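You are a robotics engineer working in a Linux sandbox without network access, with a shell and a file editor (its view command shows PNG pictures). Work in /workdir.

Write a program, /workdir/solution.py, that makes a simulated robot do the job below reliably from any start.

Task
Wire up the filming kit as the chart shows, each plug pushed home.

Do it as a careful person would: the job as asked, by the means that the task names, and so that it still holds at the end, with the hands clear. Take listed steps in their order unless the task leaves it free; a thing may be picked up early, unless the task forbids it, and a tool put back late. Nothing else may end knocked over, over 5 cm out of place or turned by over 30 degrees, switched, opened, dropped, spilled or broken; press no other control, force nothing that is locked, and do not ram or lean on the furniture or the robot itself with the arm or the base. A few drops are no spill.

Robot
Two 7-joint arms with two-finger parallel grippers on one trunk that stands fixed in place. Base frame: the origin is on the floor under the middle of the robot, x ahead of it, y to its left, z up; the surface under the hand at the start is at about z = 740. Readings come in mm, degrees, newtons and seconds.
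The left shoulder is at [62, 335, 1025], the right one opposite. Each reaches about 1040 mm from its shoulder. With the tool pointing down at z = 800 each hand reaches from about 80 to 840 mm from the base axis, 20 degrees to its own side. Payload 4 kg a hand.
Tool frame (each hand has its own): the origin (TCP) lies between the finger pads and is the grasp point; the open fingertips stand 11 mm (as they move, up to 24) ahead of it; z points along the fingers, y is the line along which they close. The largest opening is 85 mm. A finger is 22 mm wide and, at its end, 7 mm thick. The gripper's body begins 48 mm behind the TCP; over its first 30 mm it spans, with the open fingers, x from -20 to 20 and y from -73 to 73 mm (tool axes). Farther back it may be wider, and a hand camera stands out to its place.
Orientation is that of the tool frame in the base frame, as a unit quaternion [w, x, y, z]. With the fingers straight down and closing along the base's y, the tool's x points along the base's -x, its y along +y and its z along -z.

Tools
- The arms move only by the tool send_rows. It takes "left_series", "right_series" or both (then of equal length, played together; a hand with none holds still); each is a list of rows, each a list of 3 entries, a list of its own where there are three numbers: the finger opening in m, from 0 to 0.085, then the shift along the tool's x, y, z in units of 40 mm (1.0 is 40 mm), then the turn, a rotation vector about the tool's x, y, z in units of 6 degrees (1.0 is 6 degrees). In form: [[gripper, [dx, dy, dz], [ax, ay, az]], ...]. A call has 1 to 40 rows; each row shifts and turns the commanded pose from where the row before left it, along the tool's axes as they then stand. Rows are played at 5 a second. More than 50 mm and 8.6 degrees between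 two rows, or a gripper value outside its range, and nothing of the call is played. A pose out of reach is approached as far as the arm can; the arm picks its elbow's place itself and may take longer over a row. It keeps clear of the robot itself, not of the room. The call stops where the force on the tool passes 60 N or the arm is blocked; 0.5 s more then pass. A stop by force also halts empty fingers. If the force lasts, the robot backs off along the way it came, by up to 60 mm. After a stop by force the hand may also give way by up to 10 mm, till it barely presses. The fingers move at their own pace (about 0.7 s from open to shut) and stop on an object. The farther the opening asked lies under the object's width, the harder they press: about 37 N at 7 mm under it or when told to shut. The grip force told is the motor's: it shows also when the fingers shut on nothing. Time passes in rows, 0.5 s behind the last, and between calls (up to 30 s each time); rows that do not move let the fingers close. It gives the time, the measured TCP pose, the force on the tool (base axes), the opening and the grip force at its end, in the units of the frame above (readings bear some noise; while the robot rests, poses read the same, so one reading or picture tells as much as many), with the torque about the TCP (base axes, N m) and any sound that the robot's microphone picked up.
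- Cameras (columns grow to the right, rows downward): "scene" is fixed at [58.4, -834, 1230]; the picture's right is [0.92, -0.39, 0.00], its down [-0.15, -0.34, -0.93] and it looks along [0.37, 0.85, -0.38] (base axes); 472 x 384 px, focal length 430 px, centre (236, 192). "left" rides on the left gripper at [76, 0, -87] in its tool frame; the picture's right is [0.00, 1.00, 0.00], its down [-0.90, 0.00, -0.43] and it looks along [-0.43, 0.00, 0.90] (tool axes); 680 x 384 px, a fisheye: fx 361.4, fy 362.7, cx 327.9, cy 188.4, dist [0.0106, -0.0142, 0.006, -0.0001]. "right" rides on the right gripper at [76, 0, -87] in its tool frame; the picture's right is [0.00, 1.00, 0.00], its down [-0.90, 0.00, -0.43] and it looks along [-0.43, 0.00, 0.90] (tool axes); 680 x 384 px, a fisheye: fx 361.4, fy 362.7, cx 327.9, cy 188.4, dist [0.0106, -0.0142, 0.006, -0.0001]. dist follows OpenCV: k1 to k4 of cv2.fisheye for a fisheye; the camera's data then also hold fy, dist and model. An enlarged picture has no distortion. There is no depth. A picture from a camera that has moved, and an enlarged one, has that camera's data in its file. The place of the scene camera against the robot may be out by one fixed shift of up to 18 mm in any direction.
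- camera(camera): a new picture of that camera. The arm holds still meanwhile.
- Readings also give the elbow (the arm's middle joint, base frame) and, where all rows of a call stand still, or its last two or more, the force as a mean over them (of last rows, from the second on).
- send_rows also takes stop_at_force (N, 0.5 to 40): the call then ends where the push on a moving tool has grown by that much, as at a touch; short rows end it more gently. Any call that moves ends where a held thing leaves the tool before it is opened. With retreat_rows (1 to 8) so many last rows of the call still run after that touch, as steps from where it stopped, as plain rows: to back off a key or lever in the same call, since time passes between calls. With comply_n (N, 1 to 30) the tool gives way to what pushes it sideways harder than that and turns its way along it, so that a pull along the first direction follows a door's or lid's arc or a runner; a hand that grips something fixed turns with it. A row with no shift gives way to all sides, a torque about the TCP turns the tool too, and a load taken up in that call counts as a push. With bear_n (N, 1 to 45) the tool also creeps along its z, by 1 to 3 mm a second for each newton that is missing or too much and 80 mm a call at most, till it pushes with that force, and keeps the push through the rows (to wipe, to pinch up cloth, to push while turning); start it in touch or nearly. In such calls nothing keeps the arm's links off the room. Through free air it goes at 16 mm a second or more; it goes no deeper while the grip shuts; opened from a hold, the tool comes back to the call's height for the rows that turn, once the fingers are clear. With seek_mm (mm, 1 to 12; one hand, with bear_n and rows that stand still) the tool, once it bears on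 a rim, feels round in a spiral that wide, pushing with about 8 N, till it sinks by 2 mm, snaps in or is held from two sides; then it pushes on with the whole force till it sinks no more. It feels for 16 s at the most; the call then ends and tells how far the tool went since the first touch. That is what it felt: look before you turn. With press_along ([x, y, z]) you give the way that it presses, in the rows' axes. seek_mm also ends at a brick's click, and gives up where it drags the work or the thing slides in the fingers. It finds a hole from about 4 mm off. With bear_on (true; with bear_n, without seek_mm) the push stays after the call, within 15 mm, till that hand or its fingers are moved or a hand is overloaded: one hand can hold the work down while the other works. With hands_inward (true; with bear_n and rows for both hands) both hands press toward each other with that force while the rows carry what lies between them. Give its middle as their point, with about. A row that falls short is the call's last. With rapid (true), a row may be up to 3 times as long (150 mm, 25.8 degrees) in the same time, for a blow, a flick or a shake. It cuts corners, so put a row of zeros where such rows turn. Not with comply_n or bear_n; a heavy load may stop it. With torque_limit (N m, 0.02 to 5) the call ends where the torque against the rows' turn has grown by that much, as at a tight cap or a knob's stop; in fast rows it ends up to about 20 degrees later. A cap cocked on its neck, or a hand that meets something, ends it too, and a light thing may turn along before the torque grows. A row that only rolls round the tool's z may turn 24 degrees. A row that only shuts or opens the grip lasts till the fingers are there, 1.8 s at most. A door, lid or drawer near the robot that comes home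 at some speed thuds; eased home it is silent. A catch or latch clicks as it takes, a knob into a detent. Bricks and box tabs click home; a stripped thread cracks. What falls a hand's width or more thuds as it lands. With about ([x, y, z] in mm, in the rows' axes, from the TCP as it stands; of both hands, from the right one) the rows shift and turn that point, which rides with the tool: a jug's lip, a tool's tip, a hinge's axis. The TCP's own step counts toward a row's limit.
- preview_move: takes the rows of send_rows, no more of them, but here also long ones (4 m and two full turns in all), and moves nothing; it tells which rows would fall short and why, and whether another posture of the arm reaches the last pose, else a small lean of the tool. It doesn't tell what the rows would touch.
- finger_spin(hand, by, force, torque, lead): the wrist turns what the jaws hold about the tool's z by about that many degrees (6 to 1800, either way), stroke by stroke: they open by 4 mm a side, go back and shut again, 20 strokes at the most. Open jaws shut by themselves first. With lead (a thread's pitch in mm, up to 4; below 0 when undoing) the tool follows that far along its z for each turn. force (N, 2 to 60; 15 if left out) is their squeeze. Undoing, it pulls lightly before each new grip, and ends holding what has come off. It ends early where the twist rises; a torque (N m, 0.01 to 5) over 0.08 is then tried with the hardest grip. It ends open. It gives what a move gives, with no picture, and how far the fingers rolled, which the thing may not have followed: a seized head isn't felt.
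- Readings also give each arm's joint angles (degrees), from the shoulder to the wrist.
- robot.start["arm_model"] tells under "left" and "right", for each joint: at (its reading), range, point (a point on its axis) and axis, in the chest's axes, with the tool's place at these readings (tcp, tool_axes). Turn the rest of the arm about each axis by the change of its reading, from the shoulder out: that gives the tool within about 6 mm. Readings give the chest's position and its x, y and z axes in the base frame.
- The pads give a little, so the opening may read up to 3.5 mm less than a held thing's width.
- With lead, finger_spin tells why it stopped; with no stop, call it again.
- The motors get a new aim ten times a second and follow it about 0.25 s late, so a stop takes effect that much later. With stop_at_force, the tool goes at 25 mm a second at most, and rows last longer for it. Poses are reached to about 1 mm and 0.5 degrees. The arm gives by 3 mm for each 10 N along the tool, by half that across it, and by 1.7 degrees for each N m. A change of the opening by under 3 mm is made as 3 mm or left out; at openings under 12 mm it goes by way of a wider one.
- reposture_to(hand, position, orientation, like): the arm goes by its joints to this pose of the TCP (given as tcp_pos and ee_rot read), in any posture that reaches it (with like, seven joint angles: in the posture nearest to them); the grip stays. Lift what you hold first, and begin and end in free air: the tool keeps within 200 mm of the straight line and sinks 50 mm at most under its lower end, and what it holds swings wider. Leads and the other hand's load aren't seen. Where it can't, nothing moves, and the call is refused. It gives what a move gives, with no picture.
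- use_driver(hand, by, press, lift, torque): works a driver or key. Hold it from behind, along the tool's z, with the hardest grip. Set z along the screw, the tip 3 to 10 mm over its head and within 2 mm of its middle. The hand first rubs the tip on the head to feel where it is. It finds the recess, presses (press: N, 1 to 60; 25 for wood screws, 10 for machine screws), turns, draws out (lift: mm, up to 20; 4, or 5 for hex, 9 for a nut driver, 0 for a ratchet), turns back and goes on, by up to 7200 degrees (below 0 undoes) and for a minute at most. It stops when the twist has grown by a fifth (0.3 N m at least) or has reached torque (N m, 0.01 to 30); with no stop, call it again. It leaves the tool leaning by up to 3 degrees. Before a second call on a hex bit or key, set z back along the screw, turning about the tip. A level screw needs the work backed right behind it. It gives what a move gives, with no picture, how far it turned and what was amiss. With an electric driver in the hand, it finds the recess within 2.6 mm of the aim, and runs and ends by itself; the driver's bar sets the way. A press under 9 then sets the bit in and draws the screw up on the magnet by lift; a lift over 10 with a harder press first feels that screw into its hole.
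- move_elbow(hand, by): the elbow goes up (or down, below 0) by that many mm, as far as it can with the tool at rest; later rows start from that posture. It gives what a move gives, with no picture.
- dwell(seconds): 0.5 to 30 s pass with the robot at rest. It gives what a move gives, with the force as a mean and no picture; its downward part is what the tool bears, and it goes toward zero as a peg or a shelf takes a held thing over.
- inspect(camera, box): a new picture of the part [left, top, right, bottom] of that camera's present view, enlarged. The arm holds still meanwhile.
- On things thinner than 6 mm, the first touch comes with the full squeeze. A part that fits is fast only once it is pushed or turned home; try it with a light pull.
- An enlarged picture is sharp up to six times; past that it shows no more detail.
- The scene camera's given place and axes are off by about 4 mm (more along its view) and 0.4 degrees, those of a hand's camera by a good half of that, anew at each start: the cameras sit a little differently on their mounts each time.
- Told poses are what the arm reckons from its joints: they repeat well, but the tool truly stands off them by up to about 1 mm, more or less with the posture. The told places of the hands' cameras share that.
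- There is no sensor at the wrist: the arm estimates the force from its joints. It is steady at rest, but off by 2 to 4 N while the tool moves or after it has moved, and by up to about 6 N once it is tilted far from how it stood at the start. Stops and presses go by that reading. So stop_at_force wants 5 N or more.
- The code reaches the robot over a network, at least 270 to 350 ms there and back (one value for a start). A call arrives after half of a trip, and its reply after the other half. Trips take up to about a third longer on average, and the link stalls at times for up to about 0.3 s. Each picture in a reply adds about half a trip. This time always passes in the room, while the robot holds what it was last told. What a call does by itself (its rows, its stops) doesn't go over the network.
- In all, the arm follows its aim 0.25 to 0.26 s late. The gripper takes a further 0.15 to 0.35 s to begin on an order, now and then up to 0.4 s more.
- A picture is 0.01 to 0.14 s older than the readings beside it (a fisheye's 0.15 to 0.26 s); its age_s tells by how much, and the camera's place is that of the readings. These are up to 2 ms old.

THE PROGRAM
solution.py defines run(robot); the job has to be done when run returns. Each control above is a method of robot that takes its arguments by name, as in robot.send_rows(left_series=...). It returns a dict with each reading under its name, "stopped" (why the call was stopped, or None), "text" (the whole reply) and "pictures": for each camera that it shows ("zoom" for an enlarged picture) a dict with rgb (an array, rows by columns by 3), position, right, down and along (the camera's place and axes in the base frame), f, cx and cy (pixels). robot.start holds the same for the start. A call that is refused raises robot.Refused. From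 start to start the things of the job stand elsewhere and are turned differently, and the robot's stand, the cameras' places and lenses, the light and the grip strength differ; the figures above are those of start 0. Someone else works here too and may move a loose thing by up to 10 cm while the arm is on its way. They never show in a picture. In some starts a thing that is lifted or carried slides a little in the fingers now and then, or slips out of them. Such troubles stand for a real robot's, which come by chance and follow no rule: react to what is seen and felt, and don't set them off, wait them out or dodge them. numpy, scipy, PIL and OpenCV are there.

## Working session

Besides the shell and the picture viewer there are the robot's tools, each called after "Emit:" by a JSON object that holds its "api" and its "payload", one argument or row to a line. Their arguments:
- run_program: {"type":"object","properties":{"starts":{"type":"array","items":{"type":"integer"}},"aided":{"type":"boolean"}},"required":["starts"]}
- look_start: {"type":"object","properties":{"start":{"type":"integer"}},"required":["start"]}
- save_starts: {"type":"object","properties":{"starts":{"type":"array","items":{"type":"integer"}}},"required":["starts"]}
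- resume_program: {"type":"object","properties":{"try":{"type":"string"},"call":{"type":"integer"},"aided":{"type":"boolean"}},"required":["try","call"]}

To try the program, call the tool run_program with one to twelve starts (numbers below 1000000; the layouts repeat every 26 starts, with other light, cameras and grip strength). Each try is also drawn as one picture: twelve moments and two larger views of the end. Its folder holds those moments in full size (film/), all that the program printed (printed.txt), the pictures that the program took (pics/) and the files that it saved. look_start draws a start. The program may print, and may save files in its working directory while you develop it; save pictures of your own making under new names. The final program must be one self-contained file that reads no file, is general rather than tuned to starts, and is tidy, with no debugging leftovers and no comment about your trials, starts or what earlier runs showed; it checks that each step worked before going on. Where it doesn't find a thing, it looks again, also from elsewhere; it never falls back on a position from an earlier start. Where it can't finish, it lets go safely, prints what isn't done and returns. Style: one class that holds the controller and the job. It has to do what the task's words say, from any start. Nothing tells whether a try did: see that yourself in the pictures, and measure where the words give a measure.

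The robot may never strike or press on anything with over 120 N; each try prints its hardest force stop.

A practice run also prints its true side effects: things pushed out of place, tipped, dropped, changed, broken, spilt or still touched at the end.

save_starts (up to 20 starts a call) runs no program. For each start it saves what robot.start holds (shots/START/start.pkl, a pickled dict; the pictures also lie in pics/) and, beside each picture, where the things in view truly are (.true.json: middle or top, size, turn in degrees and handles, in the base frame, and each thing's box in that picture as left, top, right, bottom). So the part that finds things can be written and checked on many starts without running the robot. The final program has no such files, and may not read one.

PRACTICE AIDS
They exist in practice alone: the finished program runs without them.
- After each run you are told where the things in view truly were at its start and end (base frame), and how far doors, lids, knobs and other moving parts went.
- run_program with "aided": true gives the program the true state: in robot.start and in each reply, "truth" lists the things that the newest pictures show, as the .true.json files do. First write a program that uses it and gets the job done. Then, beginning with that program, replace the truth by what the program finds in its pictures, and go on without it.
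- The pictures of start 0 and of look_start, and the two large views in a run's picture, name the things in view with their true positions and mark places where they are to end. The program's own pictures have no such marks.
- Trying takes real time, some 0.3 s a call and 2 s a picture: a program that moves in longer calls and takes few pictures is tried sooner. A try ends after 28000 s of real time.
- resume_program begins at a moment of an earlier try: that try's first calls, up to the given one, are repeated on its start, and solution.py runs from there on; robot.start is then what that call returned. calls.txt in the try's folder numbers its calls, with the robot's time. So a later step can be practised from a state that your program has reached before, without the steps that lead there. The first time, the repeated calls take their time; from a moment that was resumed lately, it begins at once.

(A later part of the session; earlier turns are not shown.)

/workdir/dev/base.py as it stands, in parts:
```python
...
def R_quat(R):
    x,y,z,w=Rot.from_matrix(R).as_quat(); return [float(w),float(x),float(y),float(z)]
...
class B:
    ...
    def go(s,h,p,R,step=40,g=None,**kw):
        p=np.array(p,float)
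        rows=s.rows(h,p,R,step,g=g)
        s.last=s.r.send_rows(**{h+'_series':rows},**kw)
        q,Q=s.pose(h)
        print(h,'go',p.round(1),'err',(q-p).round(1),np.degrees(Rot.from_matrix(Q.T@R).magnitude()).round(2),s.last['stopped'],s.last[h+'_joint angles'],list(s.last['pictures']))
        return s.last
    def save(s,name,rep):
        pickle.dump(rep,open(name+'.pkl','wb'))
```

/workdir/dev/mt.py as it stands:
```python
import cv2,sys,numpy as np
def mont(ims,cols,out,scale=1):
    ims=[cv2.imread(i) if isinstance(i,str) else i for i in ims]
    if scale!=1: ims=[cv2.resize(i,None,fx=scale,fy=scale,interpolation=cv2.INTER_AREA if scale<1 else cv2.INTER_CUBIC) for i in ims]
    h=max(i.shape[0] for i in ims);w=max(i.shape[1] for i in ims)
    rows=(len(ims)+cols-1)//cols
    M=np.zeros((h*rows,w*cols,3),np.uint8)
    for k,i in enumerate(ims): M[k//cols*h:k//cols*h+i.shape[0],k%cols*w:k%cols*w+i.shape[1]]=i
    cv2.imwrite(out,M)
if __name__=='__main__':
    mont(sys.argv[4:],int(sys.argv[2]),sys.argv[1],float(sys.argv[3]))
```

View /workdir/v/a.png

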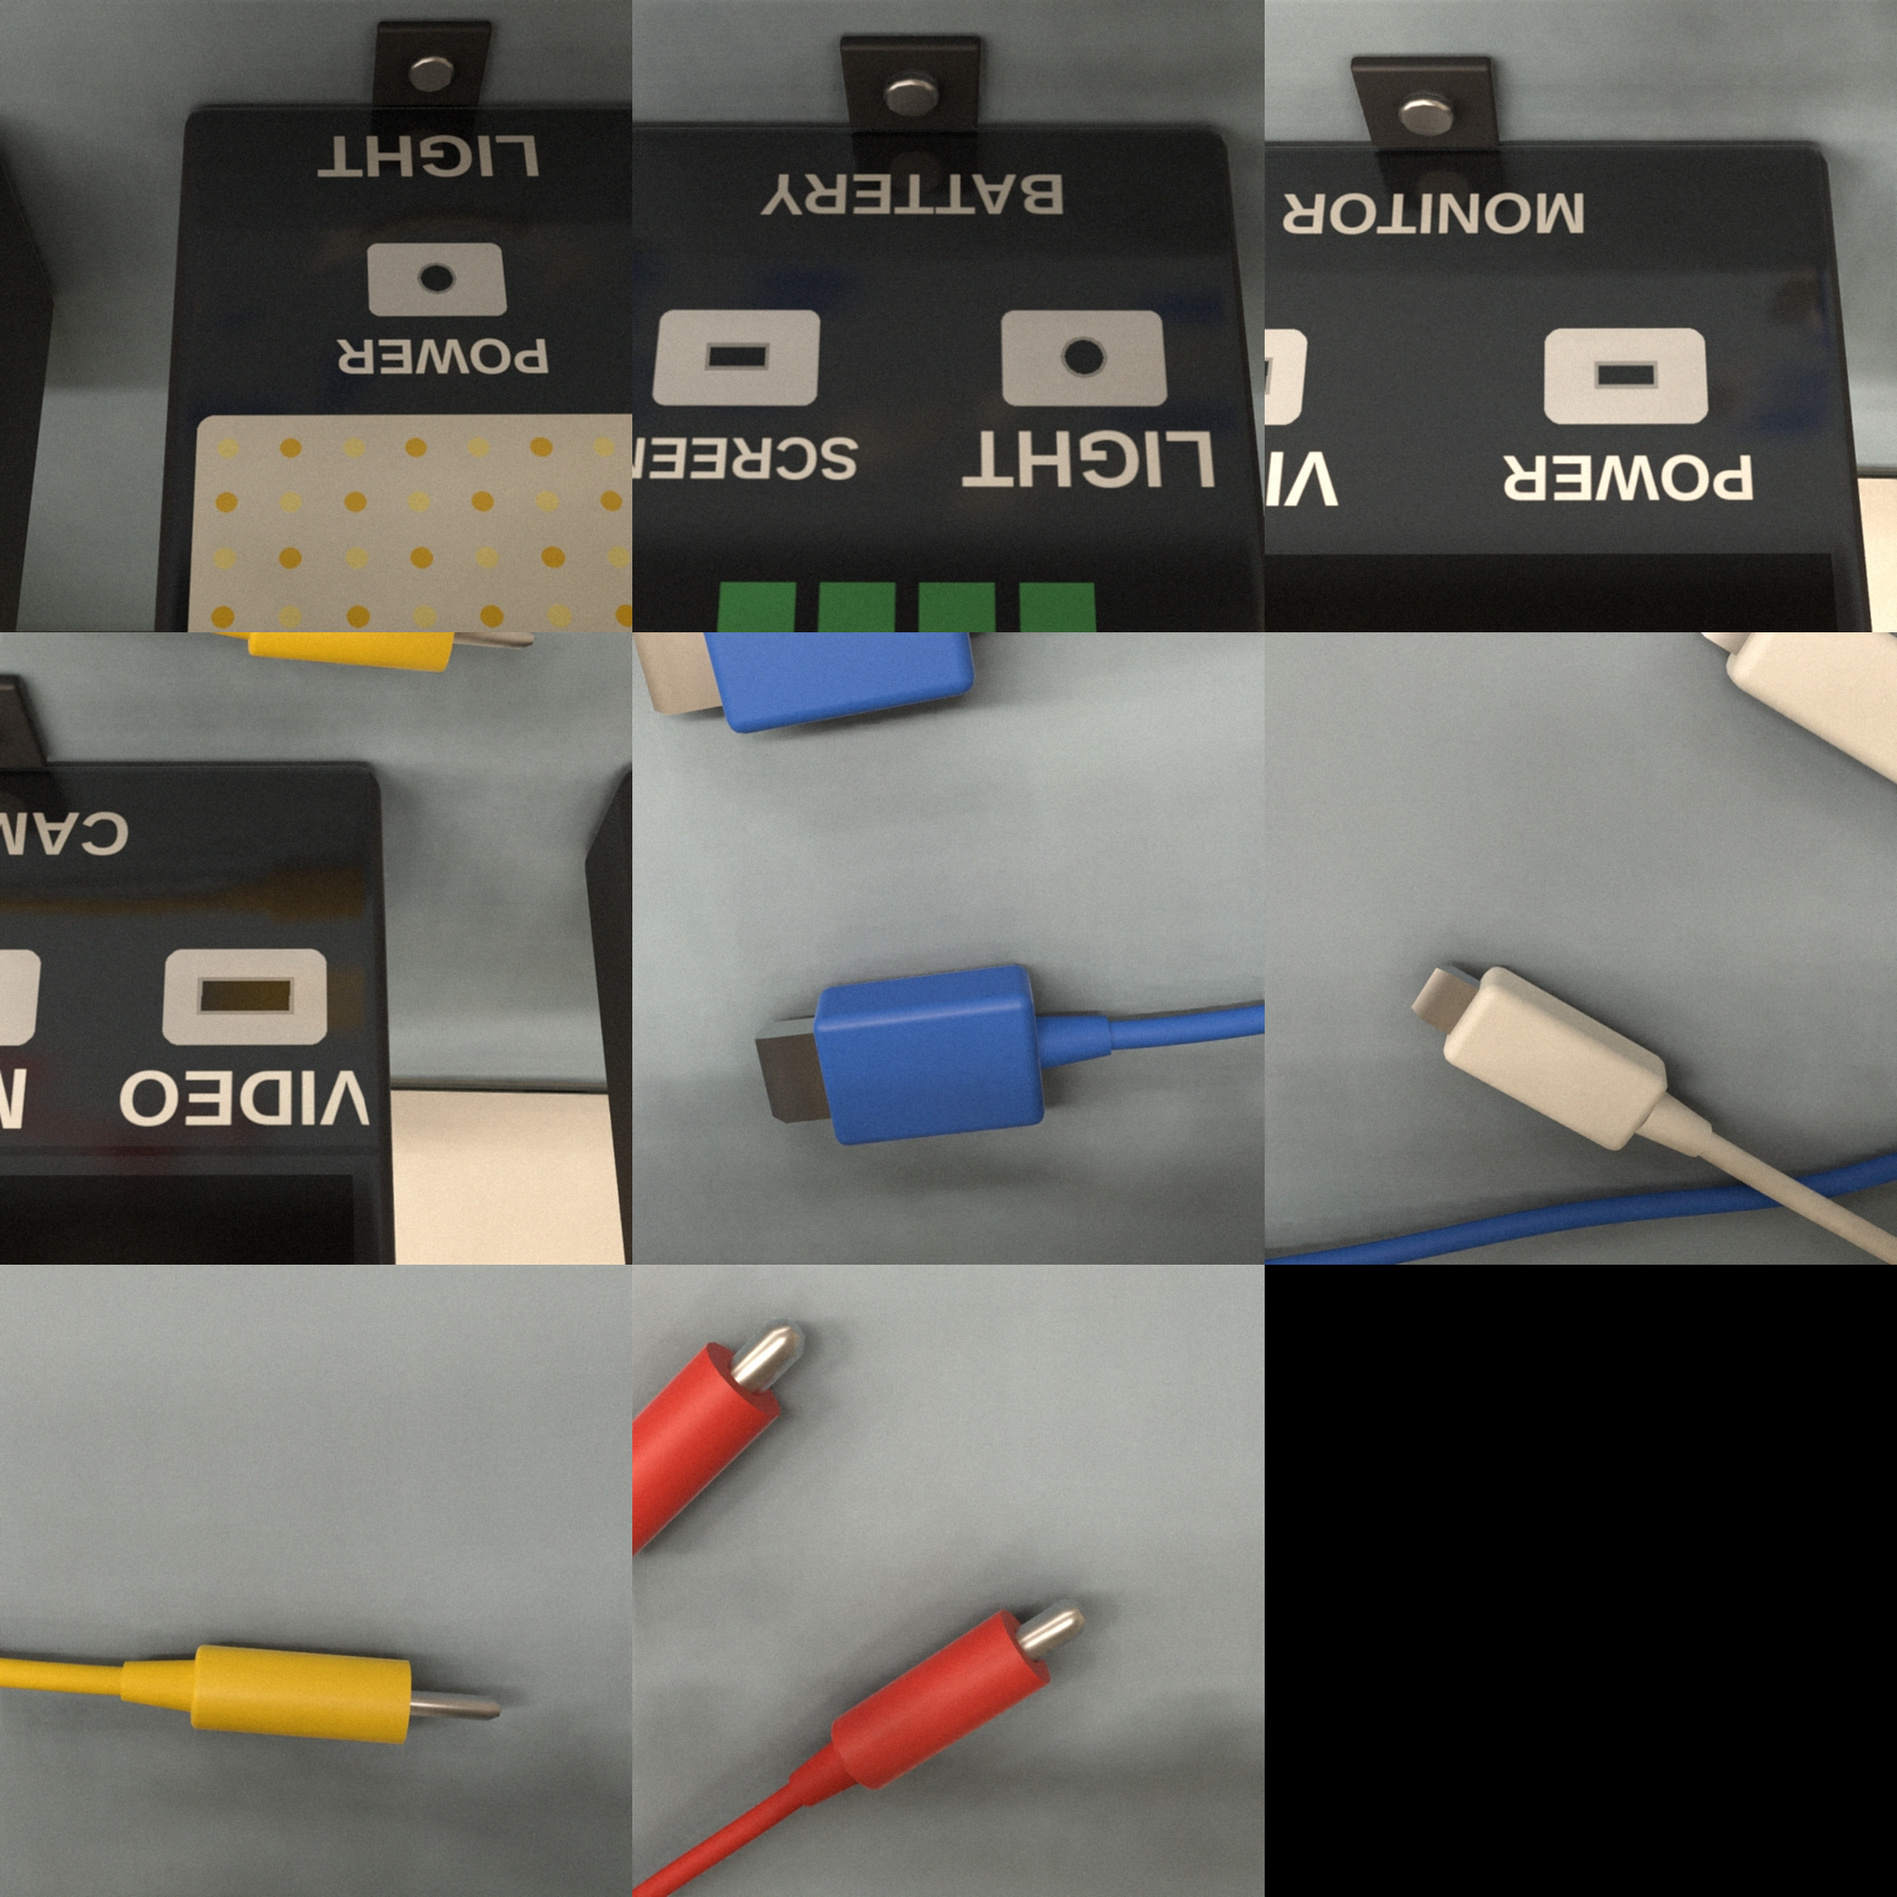

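View /workdir/runs/003_start0/film.png

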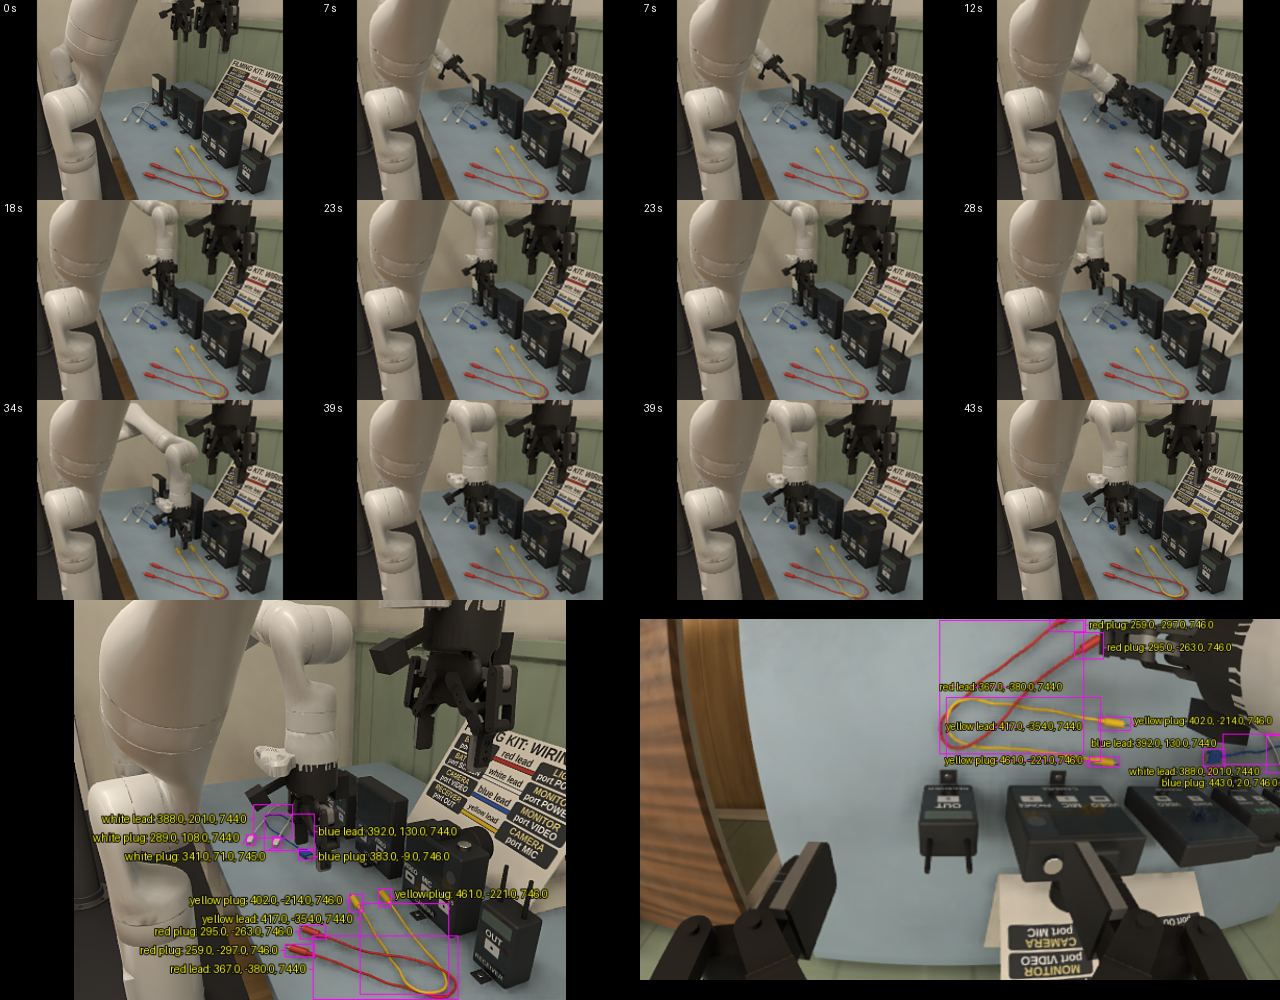

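```bash
cd /workdir; cat > dev/kin.py <<'E'
import numpy as np, pickle
from scipy.spatial.transform import Rotation as Rot
def tool_R(yaw,tilt,roll=0):
    return Rot.from_euler('ZXY',[yaw,roll,180-tilt],degrees=True).as_matrix()
def rod(a,t):
    K=np.array([[0,-a[2],a[1]],[a[2],0,-a[0]],[-a[1],a[0],0]])
    return np.eye(3)+np.sin(t)*K+(1-np.cos(t))*K@K
class Arm:
    def __init__(s,start,h):
        m=start['arm_model'][h]; c=np.array(start['chest position']); A=np.array(start['chest axes']).T
        s.at=np.array(m['at']); s.lim=np.array(m['range'])
        s.pt=np.array(m['point'])@A.T+c; s.ax=np.array(m['axis'])@A.T; s.ax/=np.linalg.norm(s.ax,axis=1)[:,None]
        s.tcp=A@np.array(m['tcp'])+c; s.R=Rot.from_matrix(A@np.array(m['tool_axes']).T).as_matrix()
    def fk(s,q):
        R=np.eye(3);t=np.zeros(3);P=[];X=[]
        for i in range(7):
            P.append(R@s.pt[i]+t);X.append(R@s.ax[i])
            r=rod(s.ax[i],np.radians(q[i]-s.at[i])); t=R@(s.pt[i]-r@s.pt[i])+t; R=R@r
        return R@s.tcp+t,R@s.R,np.array(P),np.array(X)
    def ik(s,p,R,q,n=60):
        q=np.array(q,float)
        for _ in range(n):
            p0,R0,P,X=s.fk(q)
            e=np.r_[(p-p0)/300,Rot.from_matrix(R@R0.T).as_rotvec()]
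            if np.linalg.norm(e)<1e-4: return q,True
            J=np.vstack([np.cross(X,p0-P).T/300,X.T])
            d=J.T@np.linalg.solve(J@J.T+1e-3*np.eye(6),e)
            d*=min(1,0.4/np.abs(d).max())
            q=np.clip(q+np.degrees(d),s.lim[:,0],s.lim[:,1])
        return q,False
E
cat > dev/t1.py <<'E'
import sys; sys.path.insert(0,'dev')
from kin import *
import cv2
st=pickle.load(open('shots/0/start.pkl','rb'))
A=Arm(st,'left')
for n in ['a0','a1','a3','p0','p3']:
    d=pickle.load(open(f'runs/003_start0/{n}.pkl','rb'))
    p,R,P,X=A.fk(d['left_joint angles']); print((p-d['left_tcp_pos']).round(1),(P[3]-d['left_elbow']).round(1))
for h in ('left','right'):
    p,R,P,X=Arm(st,h).fk(np.zeros(7)); print(h,P.round(1),X.round(3),p.round(1),R.round(3))
# plates
for i in range(4):
    z=pickle.load(open(f'runs/003_start0/z{i}.pkl','rb'))['pictures']['zoom']
    g=cv2.cvtColor(z['rgb'],cv2.COLOR_RGB2GRAY)
    m=(g>100).astype(np.uint8)
    cs,hi=cv2.findContours(m,cv2.RETR_CCOMP,cv2.CHAIN_APPROX_NONE)
    for c,hh in zip(cs,hi[0]):
        if hh[3]<0 and hh[2]>=0 and 8000<cv2.contourArea(c)<25000:
            def onx(uv,x):
                r=np.array(z['along'])+((uv[:,:1]-z['cx'])*z['right']+(uv[:,1:]-z['cy'])*z['down'])/z['f']
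                return z['position']+r*((x-z['position'][0])/r[:,:1])
            for x in (510,520,530,540):
                P=onx(c[:,0].astype(float),x); H=onx(cs[hh[2]][:,0].astype(float),x)
                print(i,x,P.mean(0).round(1),np.ptp(P,axis=0).round(1),np.ptp(H,axis=0).round(1))
E
python3 dev/t1.py
```

```text
[ 0.  -0.2  0.4] [ 0.1 -0.1  0.1]
[0.6 0.5 0.7] [ 0.1 -0.3 -0.1]
[-0.9 -0.4 -0.5] [ 0.2 -0.1 -0.3]
[0.4 0.4 0.1] [0.9 0.3 0.4]
[ 0.4 -0.3  0.1] [-0.   0.1 -0. ]
left [[  60.2  330.1  896.5]
 [  60.3  335.4 1024.9]
 [  60.2  341.9 1235.3]
 [  60.2  335.5 1445.7]
 [  60.3  329.1 1654.1]
 [  60.3  328.9 1760. ]
 [  60.3  328.8 1927.5]] [[ 0.  0. -1.]
 [ 0.  1.  0.]
 [-0.  0.  1.]
 [ 0.  1. -0.]
 [ 0.  0.  1.]
 [ 0.  1. -0.]
 [ 0.  0.  1.]] [  60.2  328.8 2069.5] [[-1. -0.  0.]
 [ 0. -1.  0.]
 [ 0.  0.  1.]]
right [[  60.  -329.9  896.5]
 [  60.  -335.2 1024.9]
 [  60.  -341.7 1235.3]
 [  60.  -335.3 1445.7]
 [  60.  -328.9 1654.1]
 [  60.  -328.7 1760. ]
 [  60.  -328.6 1927.4]] [[ 0.  0.  1.]
 [ 0.  1.  0.]
 [ 0. -0. -1.]
 [ 0.  1. -0.]
 [ 0. -0. -1.]
 [ 0.  1. -0.]
 [ 0. -0. -1.]] [  59.9 -328.6 2069.5] [[-1. -0. -0.]
 [ 0. -1.  0.]
 [-0.  0.  1.]]
0 510 [510.  176.5 837.9] [ 0.  25.3 45. ] [0.  0.5 0.4]
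0 520 [520.  174.4 833.6] [ 0.  26.6 47.3] [0.  0.6 0.4]
0 530 [530.  172.3 829.3] [ 0.  28.  49.7] [0.  0.6 0.4]
0 540 [540.  170.2 825. ] [ 0.  29.3 52. ] [0.  0.6 0.4]
0 510 [510.  244.7 784.2] [ 0.  29.3 18.7] [0.  8.5 8.3]
0 520 [520.  246.2 777.1] [ 0.  30.8 19.7] [0.  8.9 8.7]
0 530 [530.  247.7 769.9] [ 0.  32.4 20.7] [0.  9.4 9.1]
0 540 [540.  249.2 762.8] [ 0.  33.9 21.7] [0.  9.8 9.6]
0 510 [510.  168.5 721.2] [ 0.  50.7 40.1] [0.  0.8 0.9]
0 520 [520.  166.  710.8] [ 0.  53.4 42.2] [0.  0.9 0.9]
0 530 [530.  163.4 700.3] [ 0.  56.  44.3] [0.  0.9 0.9]
0 540 [540.  160.9 689.9] [ 0.  58.7 46.4] [0. 1. 1.]
1 510 [510.  114.8 786.3] [ 0.  29.5 19. ] [0.  7.6 7.6]
1 520 [520.  116.2 781.5] [ 0.  31.2 20.1] [0. 8. 8.]
1 530 [530.  117.7 776.8] [ 0.  32.8 21.2] [0.  8.5 8.5]
1 540 [540.  119.1 772.1] [ 0.  34.5 22.3] [0.  8.9 8.9]
1 510 [510.   52.1 786.3] [ 0.  29.5 19. ] [ 0.  10.5  4.3]
1 520 [520.   50.  781.6] [ 0.  31.2 20.1] [ 0.  11.1  4.5]
1 530 [530.   47.8 776.9] [ 0.  32.8 21.2] [ 0.  11.7  4.8]
1 540 [540.   45.7 772.2] [ 0.  34.5 22.3] [ 0.  12.3  5. ]
1 510 [510.   67.7 714.8] [ 0.  84.6 28.4] [0.  0.4 0.4]
1 520 [520.   66.5 706.1] [ 0.  89.4 30. ] [0.  0.4 0.5]
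1 530 [530.   65.3 697.3] [ 0.  94.2 31.6] [0.  0.4 0.5]
1 540 [540.   64.1 688.5] [ 0.  99.  33.3] [0.  0.4 0.5]
2 510 [510.  -60.8 786.7] [ 0.  29.6 19.2] [ 0.  10.2  3.9]
2 520 [520.  -60.3 782.1] [ 0.  31.3 20.3] [ 0.  10.8  4.1]
2 530 [530.  -59.7 777.6] [ 0.  33.  21.4] [ 0.  11.3  4.3]
2 540 [540.  -59.2 773. ] [ 0.  34.6 22.5] [ 0.  11.9  4.5]
3 510 [ 510.  -241.5  786.4] [ 0.  29.5 19. ] [ 0.  16.3  6.1]
3 520 [ 520.  -242.1  781.7] [ 0.  31.2 20.1] [ 0.  17.2  6.4]
3 530 [ 530.  -242.8  777. ] [ 0.  32.9 21.2] [ 0.  18.1  6.8]
3 540 [ 540.  -243.4  772.3] [ 0.  34.6 22.3] [ 0.  19.1  7.1]
```

```bash
cd /workdir; cat > dev/t2.py <<'E'
import sys; sys.path.insert(0,'dev')
from kin import *
np.set_printoptions(suppress=True,linewidth=200)
st=pickle.load(open('shots/0/start.pkl','rb'))
def wrap(a): return (a+180)%360-180
def sols(A,h,p,R,psi):
    # ideal S-R-S
    S=A.fk(np.zeros(7))[2][1]; L1,L2,L3=420.8,314.3,309.5
    W=p-R[:,2]*L3; d=W-S; n=np.linalg.norm(d); u=d/n
    if n>L1+L2-3: return None
    a=(L1**2-L2**2+n*n)/(2*n); r=np.sqrt(max(0,L1**2-a*a))
    up=np.array([0,0,1.])-u[2]*u; up/=np.linalg.norm(up); side=np.cross(up,u)
    sg=1 if h=='left' else -1
    E=S+a*u+r*(np.cos(np.radians(psi))*up+sg*np.sin(np.radians(psi))*side)
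    z1=(E-S)/L1; z2=(W-E)/L2; y=np.cross(z1,z2); j4=np.degrees(np.arctan2(np.linalg.norm(y),z1@z2)); y/=np.linalg.norm(y)
    R3=np.c_[np.cross(y,z1),y,z1]; e=Rot.from_matrix(R3).as_euler('ZYZ',degrees=True)
    R4=np.c_[np.cross(y,z2),y,z2]; w=Rot.from_matrix(R4.T@R@np.diag([-1,-1,1])).as_euler('ZYZ',degrees=True)
    return np.array([-sg*e[0],e[1],sg*e[2],j4,sg*w[0],w[1],sg*w[2]])
A=Arm(st,'left')
print(sols(A,'left',np.array([540.3,56.6,1113.5]),tool_R(0,0),10))
for name,p,yaw in [('blue',[440,100,765],-90),('blue2',[330,200,765],-125),('mid',[400,50,850],-45),('port-50',[480,-50,810],0),('port100',[480,100,810],0),('port250',[480,250,810],0),('port400',[480,400,810],0),('red',[330,-100,765],90)]:
    print(name)
    for psi in (-40,-20,0,20,40,60):
        q=sols(A,'left',np.array(p,float),tool_R(yaw,20),psi)
        if q is not None: print('  ',psi,q.round(0),'flip',wrap(q[4]+180).round(0),wrap(q[6]+180).round(0))
E
python3 dev/t2.py
```

```text
[ 24.77106627  36.15669391 -13.83799972  43.83625637   8.25677348 100.69783597 145.52341665]
blue
   -40 [ 53.  54.  53. 116. -81.  60. -40.] flip 99.0 140.0
   -20 [ 39.  44.  29. 116. -71.  42. -46.] flip 109.0 134.0
   0 [ 19.  41.  -0. 116. -49.  25. -63.] flip 131.0 117.0
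   20 [  -1.   44.  -29.  116.    4.   17. -113.] flip -176.0 67.0
   40 [ -15.   54.  -53.  116.   53.   27. -158.] flip -127.0 22.0
   60 [ -23.   66.  -71.  116.   72.   44. -173.] flip -108.0 7.0
blue2
   -40 [ 46.  51.  55. 128. -69.  62.   5.] flip 111.0 -175.0
   -20 [ 31.  41.  31. 128. -59.  45.  -6.] flip 121.0 174.0
   0 [  8.  37.  -0. 128. -38.  29. -27.] flip 142.0 153.0
   20 [-14.  41. -31. 128.   4.  23. -71.] flip -176.0 109.0
   40 [ -29.   51.  -55.  128.   43.   32. -110.] flip -137.0 70.0
   60 [ -37.   65.  -73.  128.   61.   47. -129.] flip -119.0 51.0
mid
   -40 [  84.   41.   67.  124.  -78.   43. -101.] flip 102.0 79.0
   -20 [  69.   30.   41.  124.  -64.   25. -113.] flip 116.0 67.0
   0 [  38.   24.    0.  124.  -11.   12. -163.] flip 169.0 17.0
   20 [  8.  30. -41. 124.  58.  21. 131.] flip -122.0 -49.0
   40 [ -7.  41. -67. 124.  76.  39. 115.] flip -104.0 -65.0
   60 [-11.  55. -84. 124.  83.  58. 111.] flip -97.0 -69.0
port-50
   -40 [ 81.  54.  52.  95. -43.  37. 165.] flip 137.0 -15.0
   -20 [ 68.  46.  28.  95.  -9.  30. 137.] flip 171.0 -43.0
   0 [ 51.  43.  -0.  95.  29.  33. 106.] flip -151.0 -74.0
   20 [ 34.  46. -28.  95.  56.  44.  86.] flip -124.0 -94.0
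   40 [ 21.  54. -52.  95.  73.  59.  77.] flip -107.0 -103.0
   60 [ 14.  65. -71.  95.  85.  76.  73.] flip -95.0 -107.0
port100
   -40 [  74.   48.   58.  116.  -67.   31. -155.] flip 113.0 25.0
   -20 [ 60.  38.  33. 116. -31.  16. 173.] flip 149.0 -7.0
   0 [ 37.  34.   0. 116.  42.  18. 105.] flip -138.0 -75.0
   20 [ 14.  38. -33. 116.  70.  34.  80.] flip -110.0 -100.0
   40 [ -1.  48. -58. 116.  82.  52.  74.] flip -98.0 -106.0
   60 [ -7.  61. -76. 116.  89.  71.  72.] flip -91.0 -108.0
port250
   -40 [  57.   45.   62.  128.  -88.   35. -112.] flip 92.0 68.0
   -20 [  42.   34.   36.  128.  -80.   15. -117.] flip 100.0 63.0
   0 [ 15.  29.   0. 128.  61.   6. 105.] flip -119.0 -75.0
   20 [-12.  34. -36. 128.  85.  25.  83.] flip -95.0 -97.0
   40 [-27.  45. -62. 128.  90.  45.  82.] flip -90.0 -98.0
   60 [-33.  59. -79. 128.  93.  65.  82.] flip -87.0 -98.0
port400
   -40 [ 31.  45.  62. 129. -90.  44. -84.] flip 90.0 96.0
   -20 [ 15.  34.  37. 129. -87.  24. -85.] flip 93.0 95.0
   0 [ -12.   29.    0.  129.  -62.    4. -107.] flip 118.0 73.0
   20 [-39.  34. -37. 129.  84.  16. 110.] flip -96.0 -70.0
   40 [-54.  45. -62. 129.  89.  36. 107.] flip -91.0 -73.0
   60 [-60.  59. -79. 129.  92.  56. 107.] flip -88.0 -73.0
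red
   -40 [ 84.  65.  45.  70. -30.  75.  49.] flip 150.0 -131.0
   -20 [ 75.  60.  23.  70. -11.  71.  36.] flip 169.0 -144.0
   0 [64. 58.  0. 70.  9. 70. 22.] flip -171.0 -158.0
   20 [ 52.  60. -23.  70.  28.  75.   9.] flip -152.0 -171.0
   40 [ 43.  65. -45.  70.  46.  83.  -2.] flip -134.0 178.0
   60 [ 37.  73. -65.  70.  61.  93.  -9.] flip -119.0 171.0
```

```bash
cd /workdir; cat > dev/ex2.py <<'E'
def wrap(a): return (a+180)%360-180
def sols(h,p,R,psi):
    sg=1 if h=='left' else -1
    S=np.array([60,sg*335,1025.]); L1,L2,L3=420.8,314.3,309.5
    W=p-R[:,2]*L3; d=W-S; n=np.linalg.norm(d); u=d/n
    a=(L1**2-L2**2+n*n)/(2*n); r=np.sqrt(max(0,L1**2-a*a))
    up=np.array([0,0,1.])-u[2]*u; up/=np.linalg.norm(up); side=np.cross(up,u)
    E=S+a*u+r*(np.cos(np.radians(psi))*up+sg*np.sin(np.radians(psi))*side)
    z1=(E-S)/L1; z2=(W-E)/L2; y=np.cross(z1,z2); j4=np.degrees(np.arctan2(np.linalg.norm(y),z1@z2)); y/=np.linalg.norm(y)
    R3=np.c_[np.cross(y,z1),y,z1]; e=Rot.from_matrix(R3).as_euler('ZYZ',degrees=True)
    R4=np.c_[np.cross(y,z2),y,z2]; w=Rot.from_matrix(R4.T@R@np.diag([-1,-1,1])).as_euler('ZYZ',degrees=True)
    return np.array([-sg*e[0],e[1],sg*e[2],j4,wrap(sg*w[0]+180),-w[1],wrap(sg*w[2]+180)])
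def run(robot):
    b=B(robot)
    for h,sg in(('left',1),('right',-1)):
        p=np.array([450,sg*250,1050.]);R=tool_R(0,20)
        like=sols(h,p,R,40)
        try:
            b.last=robot.reposture_to(hand=h,position=p.tolist(),orientation=R_quat(R),like=like.tolist())
            print(like.round(),b.last['text'])
        except robot.Refused as e: print('refused',e)
    h='right'
    for k in range(3):
        b.last=robot.send_rows(right_series=[[0.085,[0,0,0],[0,0,0]]]); print('zero',b.last['right_tcp_pos'],b.last['right_ee_rot'],b.last['right_joint angles'])
    for k in range(6):
        b.last=robot.send_rows(right_series=[[0.085,[0,0.5/40,0],[0,0,0]]]); print('y.5',b.last['right_tcp_pos'],b.last['right_ee_rot'])
    for k in range(6):
        b.last=robot.send_rows(right_series=[[0.085,[0,-0.5/40,0],[0,0,0]]]); print('y-.5',b.last['right_tcp_pos'],b.last['right_ee_rot'])
    b.go(h,[400,-250,1000],tool_R(0,35)); b.save('s0',robot.camera(camera=h))
    b.go(h,[400,-250,1000],tool_R(0,0)); b.save('s1',robot.camera(camera=h))
    b.go(h,[402,-214,900],tool_R(85,20),g=0.03)
    b.go(h,[402,-214,900],tool_R(130,20))
    b.go(h,[402,-214,900],tool_R(85,20))
    for y in (-430,-300,-150):
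        b.go(h,[450,y,830],tool_R(0,20))
        b.save(f'w{-y}',robot.camera(camera=h))
        b.save(f'z{-y}',robot.inspect(camera=h,box=[190,104,470,384]))
    print(robot.preview_move(right_series=[[0.03,[0,15,0],[0,0,0]]])['text'])
    b.go(h,[400,-250,900],tool_R(0,0),g=0.012)
    b.go(h,[350,-120,790],tool_R(0,0))
    r=b.go(h,[350,-120,750],tool_R(0,0),step=2,stop_at_force=6); print(r['text'])
    b.go(h,[350,-120,790],tool_R(0,20))
    r=b.go(h,[350,-120,750],tool_R(0,20),step=2,stop_at_force=6); print(r['text'])
    b.go(h,[350,-120,790],tool_R(0,20),g=0.030)
    r=b.go(h,[350,-120,750],tool_R(0,20),step=2,stop_at_force=6); print(r['text'])
    b.go(h,[350,-120,790],tool_R(0,20))
E
cat dev/base.py dev/ex2.py > solution.py
```

```text
(no output)
```

Emit:
{"api": "run_program", "payload": {
  "starts": [0]
}}

```text
start 0: the program ran to its end; ended at 85 s after 42 calls; force stops 0; side effects: none; picture: runs/004_start0/film.png
truly, at the start (base frame, mm): red lead middle [367.0, -380.0, 744.0]; red plug middle [259.0, -297.0, 746.0], turned 43.0 degrees; red plug middle [295.0, -263.0, 746.0], turned 37.0 degrees; white lead middle [388.0, 201.0, 744.0]; white plug middle [289.0, 108.0, 744.0], turned 150.0 degrees; white plug middle [341.0, 71.0, 745.0], turned 148.0 degrees; blue lead middle [392.0, 130.0, 744.0]; blue plug middle [383.0, -9.0, 746.0], turned -170.0 degrees; blue plug middle [443.0, 2.0, 746.0], turned -173.0 degrees; yellow lead middle [417.0, -354.0, 744.0]; yellow plug middle [402.0, -214.0, 746.0], turned -5.0 degrees; yellow plug middle [461.0, -221.0, 746.0], turned -7.0 degrees; wiring chart middle [769.0, -164.0, 873.0], turned -94.0 degrees
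truly, at the end (base frame, mm): red lead middle [367.0, -380.0, 744.0]; red plug middle [259.0, -297.0, 746.0], turned 43.0 degrees; red plug middle [295.0, -263.0, 746.0], turned 37.0 degrees; white lead middle [388.0, 201.0, 744.0]; white plug middle [289.0, 108.0, 744.0], turned 150.0 degrees; white plug middle [341.0, 71.0, 745.0], turned 148.0 degrees; blue lead middle [392.0, 130.0, 744.0]; blue plug middle [383.0, -9.0, 746.0], turned -170.0 degrees; blue plug middle [443.0, 2.0, 746.0], turned -173.0 degrees; yellow lead middle [417.0, -354.0, 744.0]; yellow plug middle [402.0, -214.0, 746.0], turned -5.0 degrees; yellow plug middle [461.0, -221.0, 746.0], turned -7.0 degrees; wiring chart middle [769.0, -164.0, 873.0], turned -94.0 degrees
s asked; the commanded pose now lies on the row's line, as far along as the tool got [7.5, 55.8, -61.9, 136.8, -81.3, -62.4, -141.7] []
clock: 78.2
left_tcp_pos: [450.0, 250.1, 1050.2]
left_ee_rot: [0.173, 0.002, 0.985, 0.0]
left_ft_force: [-0.5, -0.9, -1.0]
left_wrist_torque: [0.08, -0.1, 0.08]
left_width: 85.1
left_gripper_force: 0.1
left_joint angles: [-56.2, 27.1, -99.6, 108.0, -136.0, -66.3, -55.4]
left_elbow: [152.9, 492.1, 1402.1]
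right_tcp_pos: [349.4, -120.1, 767.2]
right_ee_rot: [0.174, -0.003, 0.985, -0.001]
right_ft_force: [-0.4, -1.5, 1.8]
right_wrist_torque: [0.26, 0.05, 0.18]
right_width: 11.6
right_gripper_force: 0.0
right_joint angles: [7.5, 55.8, -61.9, 136.8, -81.3, -62.4, -141.7]
right_elbow: [403.1, -292.8, 1265.9]
right joints allow a turn about the tool's z of: [30.0, -320.0]
chest position: [0.1, 0.1, 1024.9]
chest axes: [[1.0, 0.0, 0.0], [0.0, 1.0, 0.0], [0.0, 0.0, 1.0]]
stopped in row 15 (right hand): the force on the tool changed by as much as was asked; the commanded pose now lies on the row's line, as far along as the tool got
right go [ 350. -120.  790.] err [-0.5 -0.3 -0.2] 0.26 None [6.0, 51.6, -64.4, 136.0, -86.7, -60.8, -137.9] []
right go [ 350. -120.  750.] err [-0.1  0.  16.5] 0.26 stopped in row 13 (right hand): the force on the tool changed by as much as was asked; the commanded pose now lies on the row's line, as far along as the tool got [7.8, 55.8, -61.6, 136.6, -81.4, -62.2, -142.1] []
clock: 83.4
left_tcp_pos: [450.0, 250.1, 1050.2]
left_ee_rot: [0.173, 0.002, 0.985, 0.0]
left_ft_force: [-0.6, -0.9, -0.7]
left_wrist_torque: [0.07, -0.14, 0.05]
left_width: 85.1
left_gripper_force: 0.0
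left_joint angles: [-56.2, 27.1, -99.6, 108.0, -136.0, -66.3, -55.4]
left_elbow: [152.9, 492.1, 1402.1]
right_tcp_pos: [349.9, -120.0, 766.5]
right_ee_rot: [0.174, 0.001, 0.985, -0.002]
right_ft_force: [-0.6, -0.8, 1.9]
right_wrist_torque: [0.16, -0.07, 0.14]
right_width: 29.7
right_gripper_force: 0.0
right_joint angles: [7.8, 55.8, -61.6, 136.6, -81.4, -62.2, -142.1]
right_elbow: [403.0, -292.1, 1266.0]
right joints allow a turn about the tool's z of: [30.0, -320.0]
chest position: [0.1, 0.1, 1024.9]
chest axes: [[1.0, 0.0, 0.0], [0.0, 1.0, 0.0], [0.0, 0.0, 1.0]]
stopped in row 13 (right hand): the force on the tool changed by as much as was asked; the commanded pose now lies on the row's line, as far along as the tool got
right go [ 350. -120.  790.] err [-0.2 -0.1 -0.1] 0.55 None [5.2, 51.5, -64.4, 136.3, -86.1, -60.0, -138.0] []
```

```bash
cd /workdir; d=$(ls -d runs/* | tail -1); echo $d; grep -v -E "^left_|chest|wrist_torque|elbow" $d/printed.txt | cut -c1-330; cat $d/calls.txt | tr '\n' ';'
```

```text
runs/004_start0
[ -58.   27. -105.  109. -136.  -68.  -58.] clock: 12.6
right_tcp_pos: [414.1, -351.7, 1145.6]
right_ee_rot: [0.001, -0.001, 1.0, 0.001]
right_ft_force: [-0.3, -0.8, 0.0]
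right_width: 85.1
right_gripper_force: 0.1
right_joint angles: [115.7, -34.1, 74.2, 84.0, 33.7, 103.7, 144.6]
[ -58.   27. -105.  109. -136.  -68.  -58.] clock: 25.2
right_tcp_pos: [450.1, -249.5, 1049.8]
right_ee_rot: [0.173, 0.0, 0.985, 0.0]
right_ft_force: [0.5, -0.6, 0.6]
right_width: 85.1
right_gripper_force: 0.1
right_joint angles: [-56.1, 26.8, -99.2, 108.1, -136.3, -65.9, -55.6]
zero [450.1, -249.6, 1049.8] [0.173, 0.0, 0.985, 0.0] [-56.1, 26.8, -99.2, 108.1, -136.3, -65.9, -55.5]
zero [450.2, -249.5, 1049.8] [0.173, 0.0, 0.985, 0.0] [-56.1, 26.8, -99.2, 108.1, -136.3, -65.9, -55.5]
zero [450.1, -249.5, 1049.8] [0.173, 0.0, 0.985, 0.0] [-56.1, 26.8, -99.2, 108.1, -136.3, -65.9, -55.5]
y.5 [450.1, -249.5, 1049.8] [0.173, 0.0, 0.985, 0.0]
y.5 [450.1, -249.5, 1049.8] [0.173, 0.0, 0.985, 0.0]
y.5 [449.3, -248.2, 1049.9] [0.173, 0.0, 0.985, 0.0]
y.5 [449.4, -248.3, 1049.9] [0.173, 0.0, 0.985, 0.0]
y.5 [450.0, -247.1, 1049.8] [0.173, 0.0, 0.985, 0.0]
y.5 [450.0, -247.3, 1049.8] [0.173, 0.0, 0.985, 0.0]
y-.5 [450.0, -247.3, 1049.8] [0.173, 0.0, 0.985, 0.0]
y-.5 [450.0, -247.3, 1049.8] [0.173, 0.0, 0.985, 0.0]
y-.5 [449.6, -248.4, 1049.9] [0.173, 0.0, 0.985, 0.0]
y-.5 [449.6, -248.3, 1049.9] [0.173, 0.0, 0.985, 0.0]
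y-.5 [450.4, -249.6, 1049.9] [0.173, 0.0, 0.985, 0.0]
y-.5 [450.4, -249.5, 1049.9] [0.173, 0.0, 0.985, 0.0]
right go [ 400. -250. 1000.] err [-0.5 -1.  -0.5] 0.17 None [-83.4, 18.1, -122.0, 135.3, -118.2, -40.5, -80.4] []
right go [ 400. -250. 1000.] err [-0.3  1.1  0.6] 0.32 None [-43.3, 32.7, -86.2, 104.2, -146.3, -76.3, -51.4] []
right go [ 402. -214.  900.] err [ 0.6  0.5 -0.1] 0.5 None [-48.0, 66.5, -101.2, 120.0, -119.9, -67.4, 12.4] []
right go [ 402. -214.  900.] err [-0.3 -0.3 -0.6] 0.4 None [-37.5, 75.9, -104.3, 105.9, -124.7, -88.9, 56.8] []
right go [ 402. -214.  900.] err [0.4 0.  0.7] 0.08 None [-47.7, 66.4, -101.2, 119.7, -120.1, -67.9, 12.2] []
right go [ 450. -430.  830.] err [ 0.3 -0.3  0.2] 0.37 None [-68.5, 56.4, -79.9, 130.4, -91.0, -51.4, -65.1] []
right go [ 450. -300.  830.] err [-0.8  0.5 -0.2] 0.46 None [-43.0, 53.1, -78.1, 133.3, -88.3, -56.6, -92.6] []
right go [ 450. -150.  830.] err [ 0.4 -1.3  0.7] 0.38 None [-14.4, 54.2, -74.5, 124.0, -93.0, -63.8, -108.0] []
right hand would fall short: row 1 (row 1: the arm would meet the other arm; short by 256.0 mm and 0.0 degrees; no clear posture reaches the last pose from here)
right go [ 400. -250.  900.] err [-0.6  1.2 -0.1] 0.26 None [-37.7, 53.3, -91.0, 115.4, -124.3, -75.9, -73.8] []
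right go [ 350. -120.  790.] err [ 0.   0.3 -0.9] 0.28 None [-8.3, 59.9, -73.4, 120.9, -110.2, -62.0, -103.3] []
right go [ 350. -120.  750.] err [ 0.6  0.4 15. ] 0.26 stopped in row 15 (right hand): the force on the tool changed by as much as was asked; the commanded pose now lies on the row's line, as far along as the tool got [-6.9, 61.8, -69.8, 121.7, -106.4, -59.4, -105.3] []
clock: 72.9
right_tcp_pos: [350.6, -119.6, 765.0]
right_ee_rot: [-0.001, 0.002, 1.0, 0.0]
right_ft_force: [0.2, -1.1, 1.1]
right_width: 11.6
right_gripper_force: 0.0
right_joint angles: [-6.9, 61.8, -69.8, 121.7, -106.4, -59.4, -105.3]
right joints allow a turn about the tool's z of: [130.0, -280.0]
stopped in row 15 (right hand): the force on the tool changed by as much as was asked; the commanded pose now lies on the row's line, as far along as the tool got
right go [ 350. -120.  790.] err [ 0.2 -0.1 -0.6] 0.57 None [5.3, 52.5, -65.4, 136.6, -85.4, -61.9, -138.6] []
right go [ 350. -120.  750.] err [-0.6 -0.1 17.2] 0.36 stopped in row 15 (right hand): the force on the tool changed by as much as was asked; the commanded pose now lies on the row's line, as far along as the tool got [7.5, 55.8, -61.9, 136.8, -81.3, -62.4, -141.7] []
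clock: 78.2
right_tcp_pos: [349.4, -120.1, 767.2]
right_ee_rot: [0.174, -0.003, 0.985, -0.001]
right_ft_force: [-0.4, -1.5, 1.8]
right_width: 11.6
right_gripper_force: 0.0
right_joint angles: [7.5, 55.8, -61.9, 136.8, -81.3, -62.4, -141.7]
right joints allow a turn about the tool's z of: [30.0, -320.0]
stopped in row 15 (right hand): the force on the tool changed by as much as was asked; the commanded pose now lies on the row's line, as far along as the tool got
right go [ 350. -120.  790.] err [-0.5 -0.3 -0.2] 0.26 None [6.0, 51.6, -64.4, 136.0, -86.7, -60.8, -137.9] []
right go [ 350. -120.  750.] err [-0.1  0.  16.5] 0.26 stopped in row 13 (right hand): the force on the tool changed by as much as was asked; the commanded pose now lies on the row's line, as far along as the tool got [7.8, 55.8, -61.6, 136.6, -81.4, -62.2, -142.1] []
clock: 83.4
right_tcp_pos: [349.9, -120.0, 766.5]
right_ee_rot: [0.174, 0.001, 0.985, -0.002]
right_ft_force: [-0.6, -0.8, 1.9]
right_width: 29.7
right_gripper_force: 0.0
right_joint angles: [7.8, 55.8, -61.6, 136.6, -81.4, -62.2, -142.1]
right joints allow a turn about the tool's z of: [30.0, -320.0]
stopped in row 13 (right hand): the force on the tool changed by as much as was asked; the commanded pose now lies on the row's line, as far along as the tool got
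right go [ 350. -120.  790.] err [-0.2 -0.1 -0.1] 0.55 None [5.2, 51.5, -64.4, 136.3, -86.1, -60.0, -138.0] []
1 12.6 s reposture_to;2 25.2 s reposture_to;3 26.3 s send_rows;4 27.4 s send_rows;5 28.5 s send_rows;6 29.5 s send_rows;7 30.6 s send_rows;8 31.6 s send_rows;9 32.7 s send_rows;10 33.8 s send_rows;11 34.9 s send_rows;12 36.1 s send_rows;13 37.2 s send_rows;14 38.4 s send_rows;15 39.4 s send_rows;16 40.6 s send_rows;17 41.7 s send_rows;18 43.2 s send_rows;19 43.5 s camera;20 45.7 s send_rows;21 46.0 s camera;22 49.2 s send_rows;23 51.3 s send_rows;24 53.5 s send_rows;25 56.6 s send_rows;26 57.0 s camera;27 57.6 s inspect;28 59.5 s send_rows;29 59.9 s camera;30 60.4 s inspect;31 63.0 s send_rows;32 63.4 s camera;33 63.9 s inspect;34 64.5 s preview_move;35 67.0 s send_rows;36 69.0 s send_rows;37 72.9 s send_rows;38 74.5 s send_rows;39 78.2 s send_rows;40 79.8 s send_rows;41 83.4 s send_rows;42 84.6 s send_rows;
```

```bash
cd /workdir; ls runs/004_start0/pics/*.png | tr '\n' ' '; python3 dev/mt.py v/a.png 3 0.7 $(ls runs/004_start0/pics/*right.png | tail -5) runs/004_start0/film/06*;  python3 dev/mt.py v/b.png 3 0.7 runs/004_start0/pics/*zoom.png;  python3 dev/mt.py v/c.png 1 1 v/a.png v/b.png
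```

```text
runs/004_start0/pics/000_left.png runs/004_start0/pics/000_right.png runs/004_start0/pics/000_scene.png runs/004_start0/pics/024_right.png runs/004_start0/pics/026_right.png runs/004_start0/pics/033_right.png runs/004_start0/pics/034_zoom.png runs/004_start0/pics/036_right.png runs/004_start0/pics/037_zoom.png runs/004_start0/pics/040_right.png runs/004_start0/pics/041_zoom.png 
```

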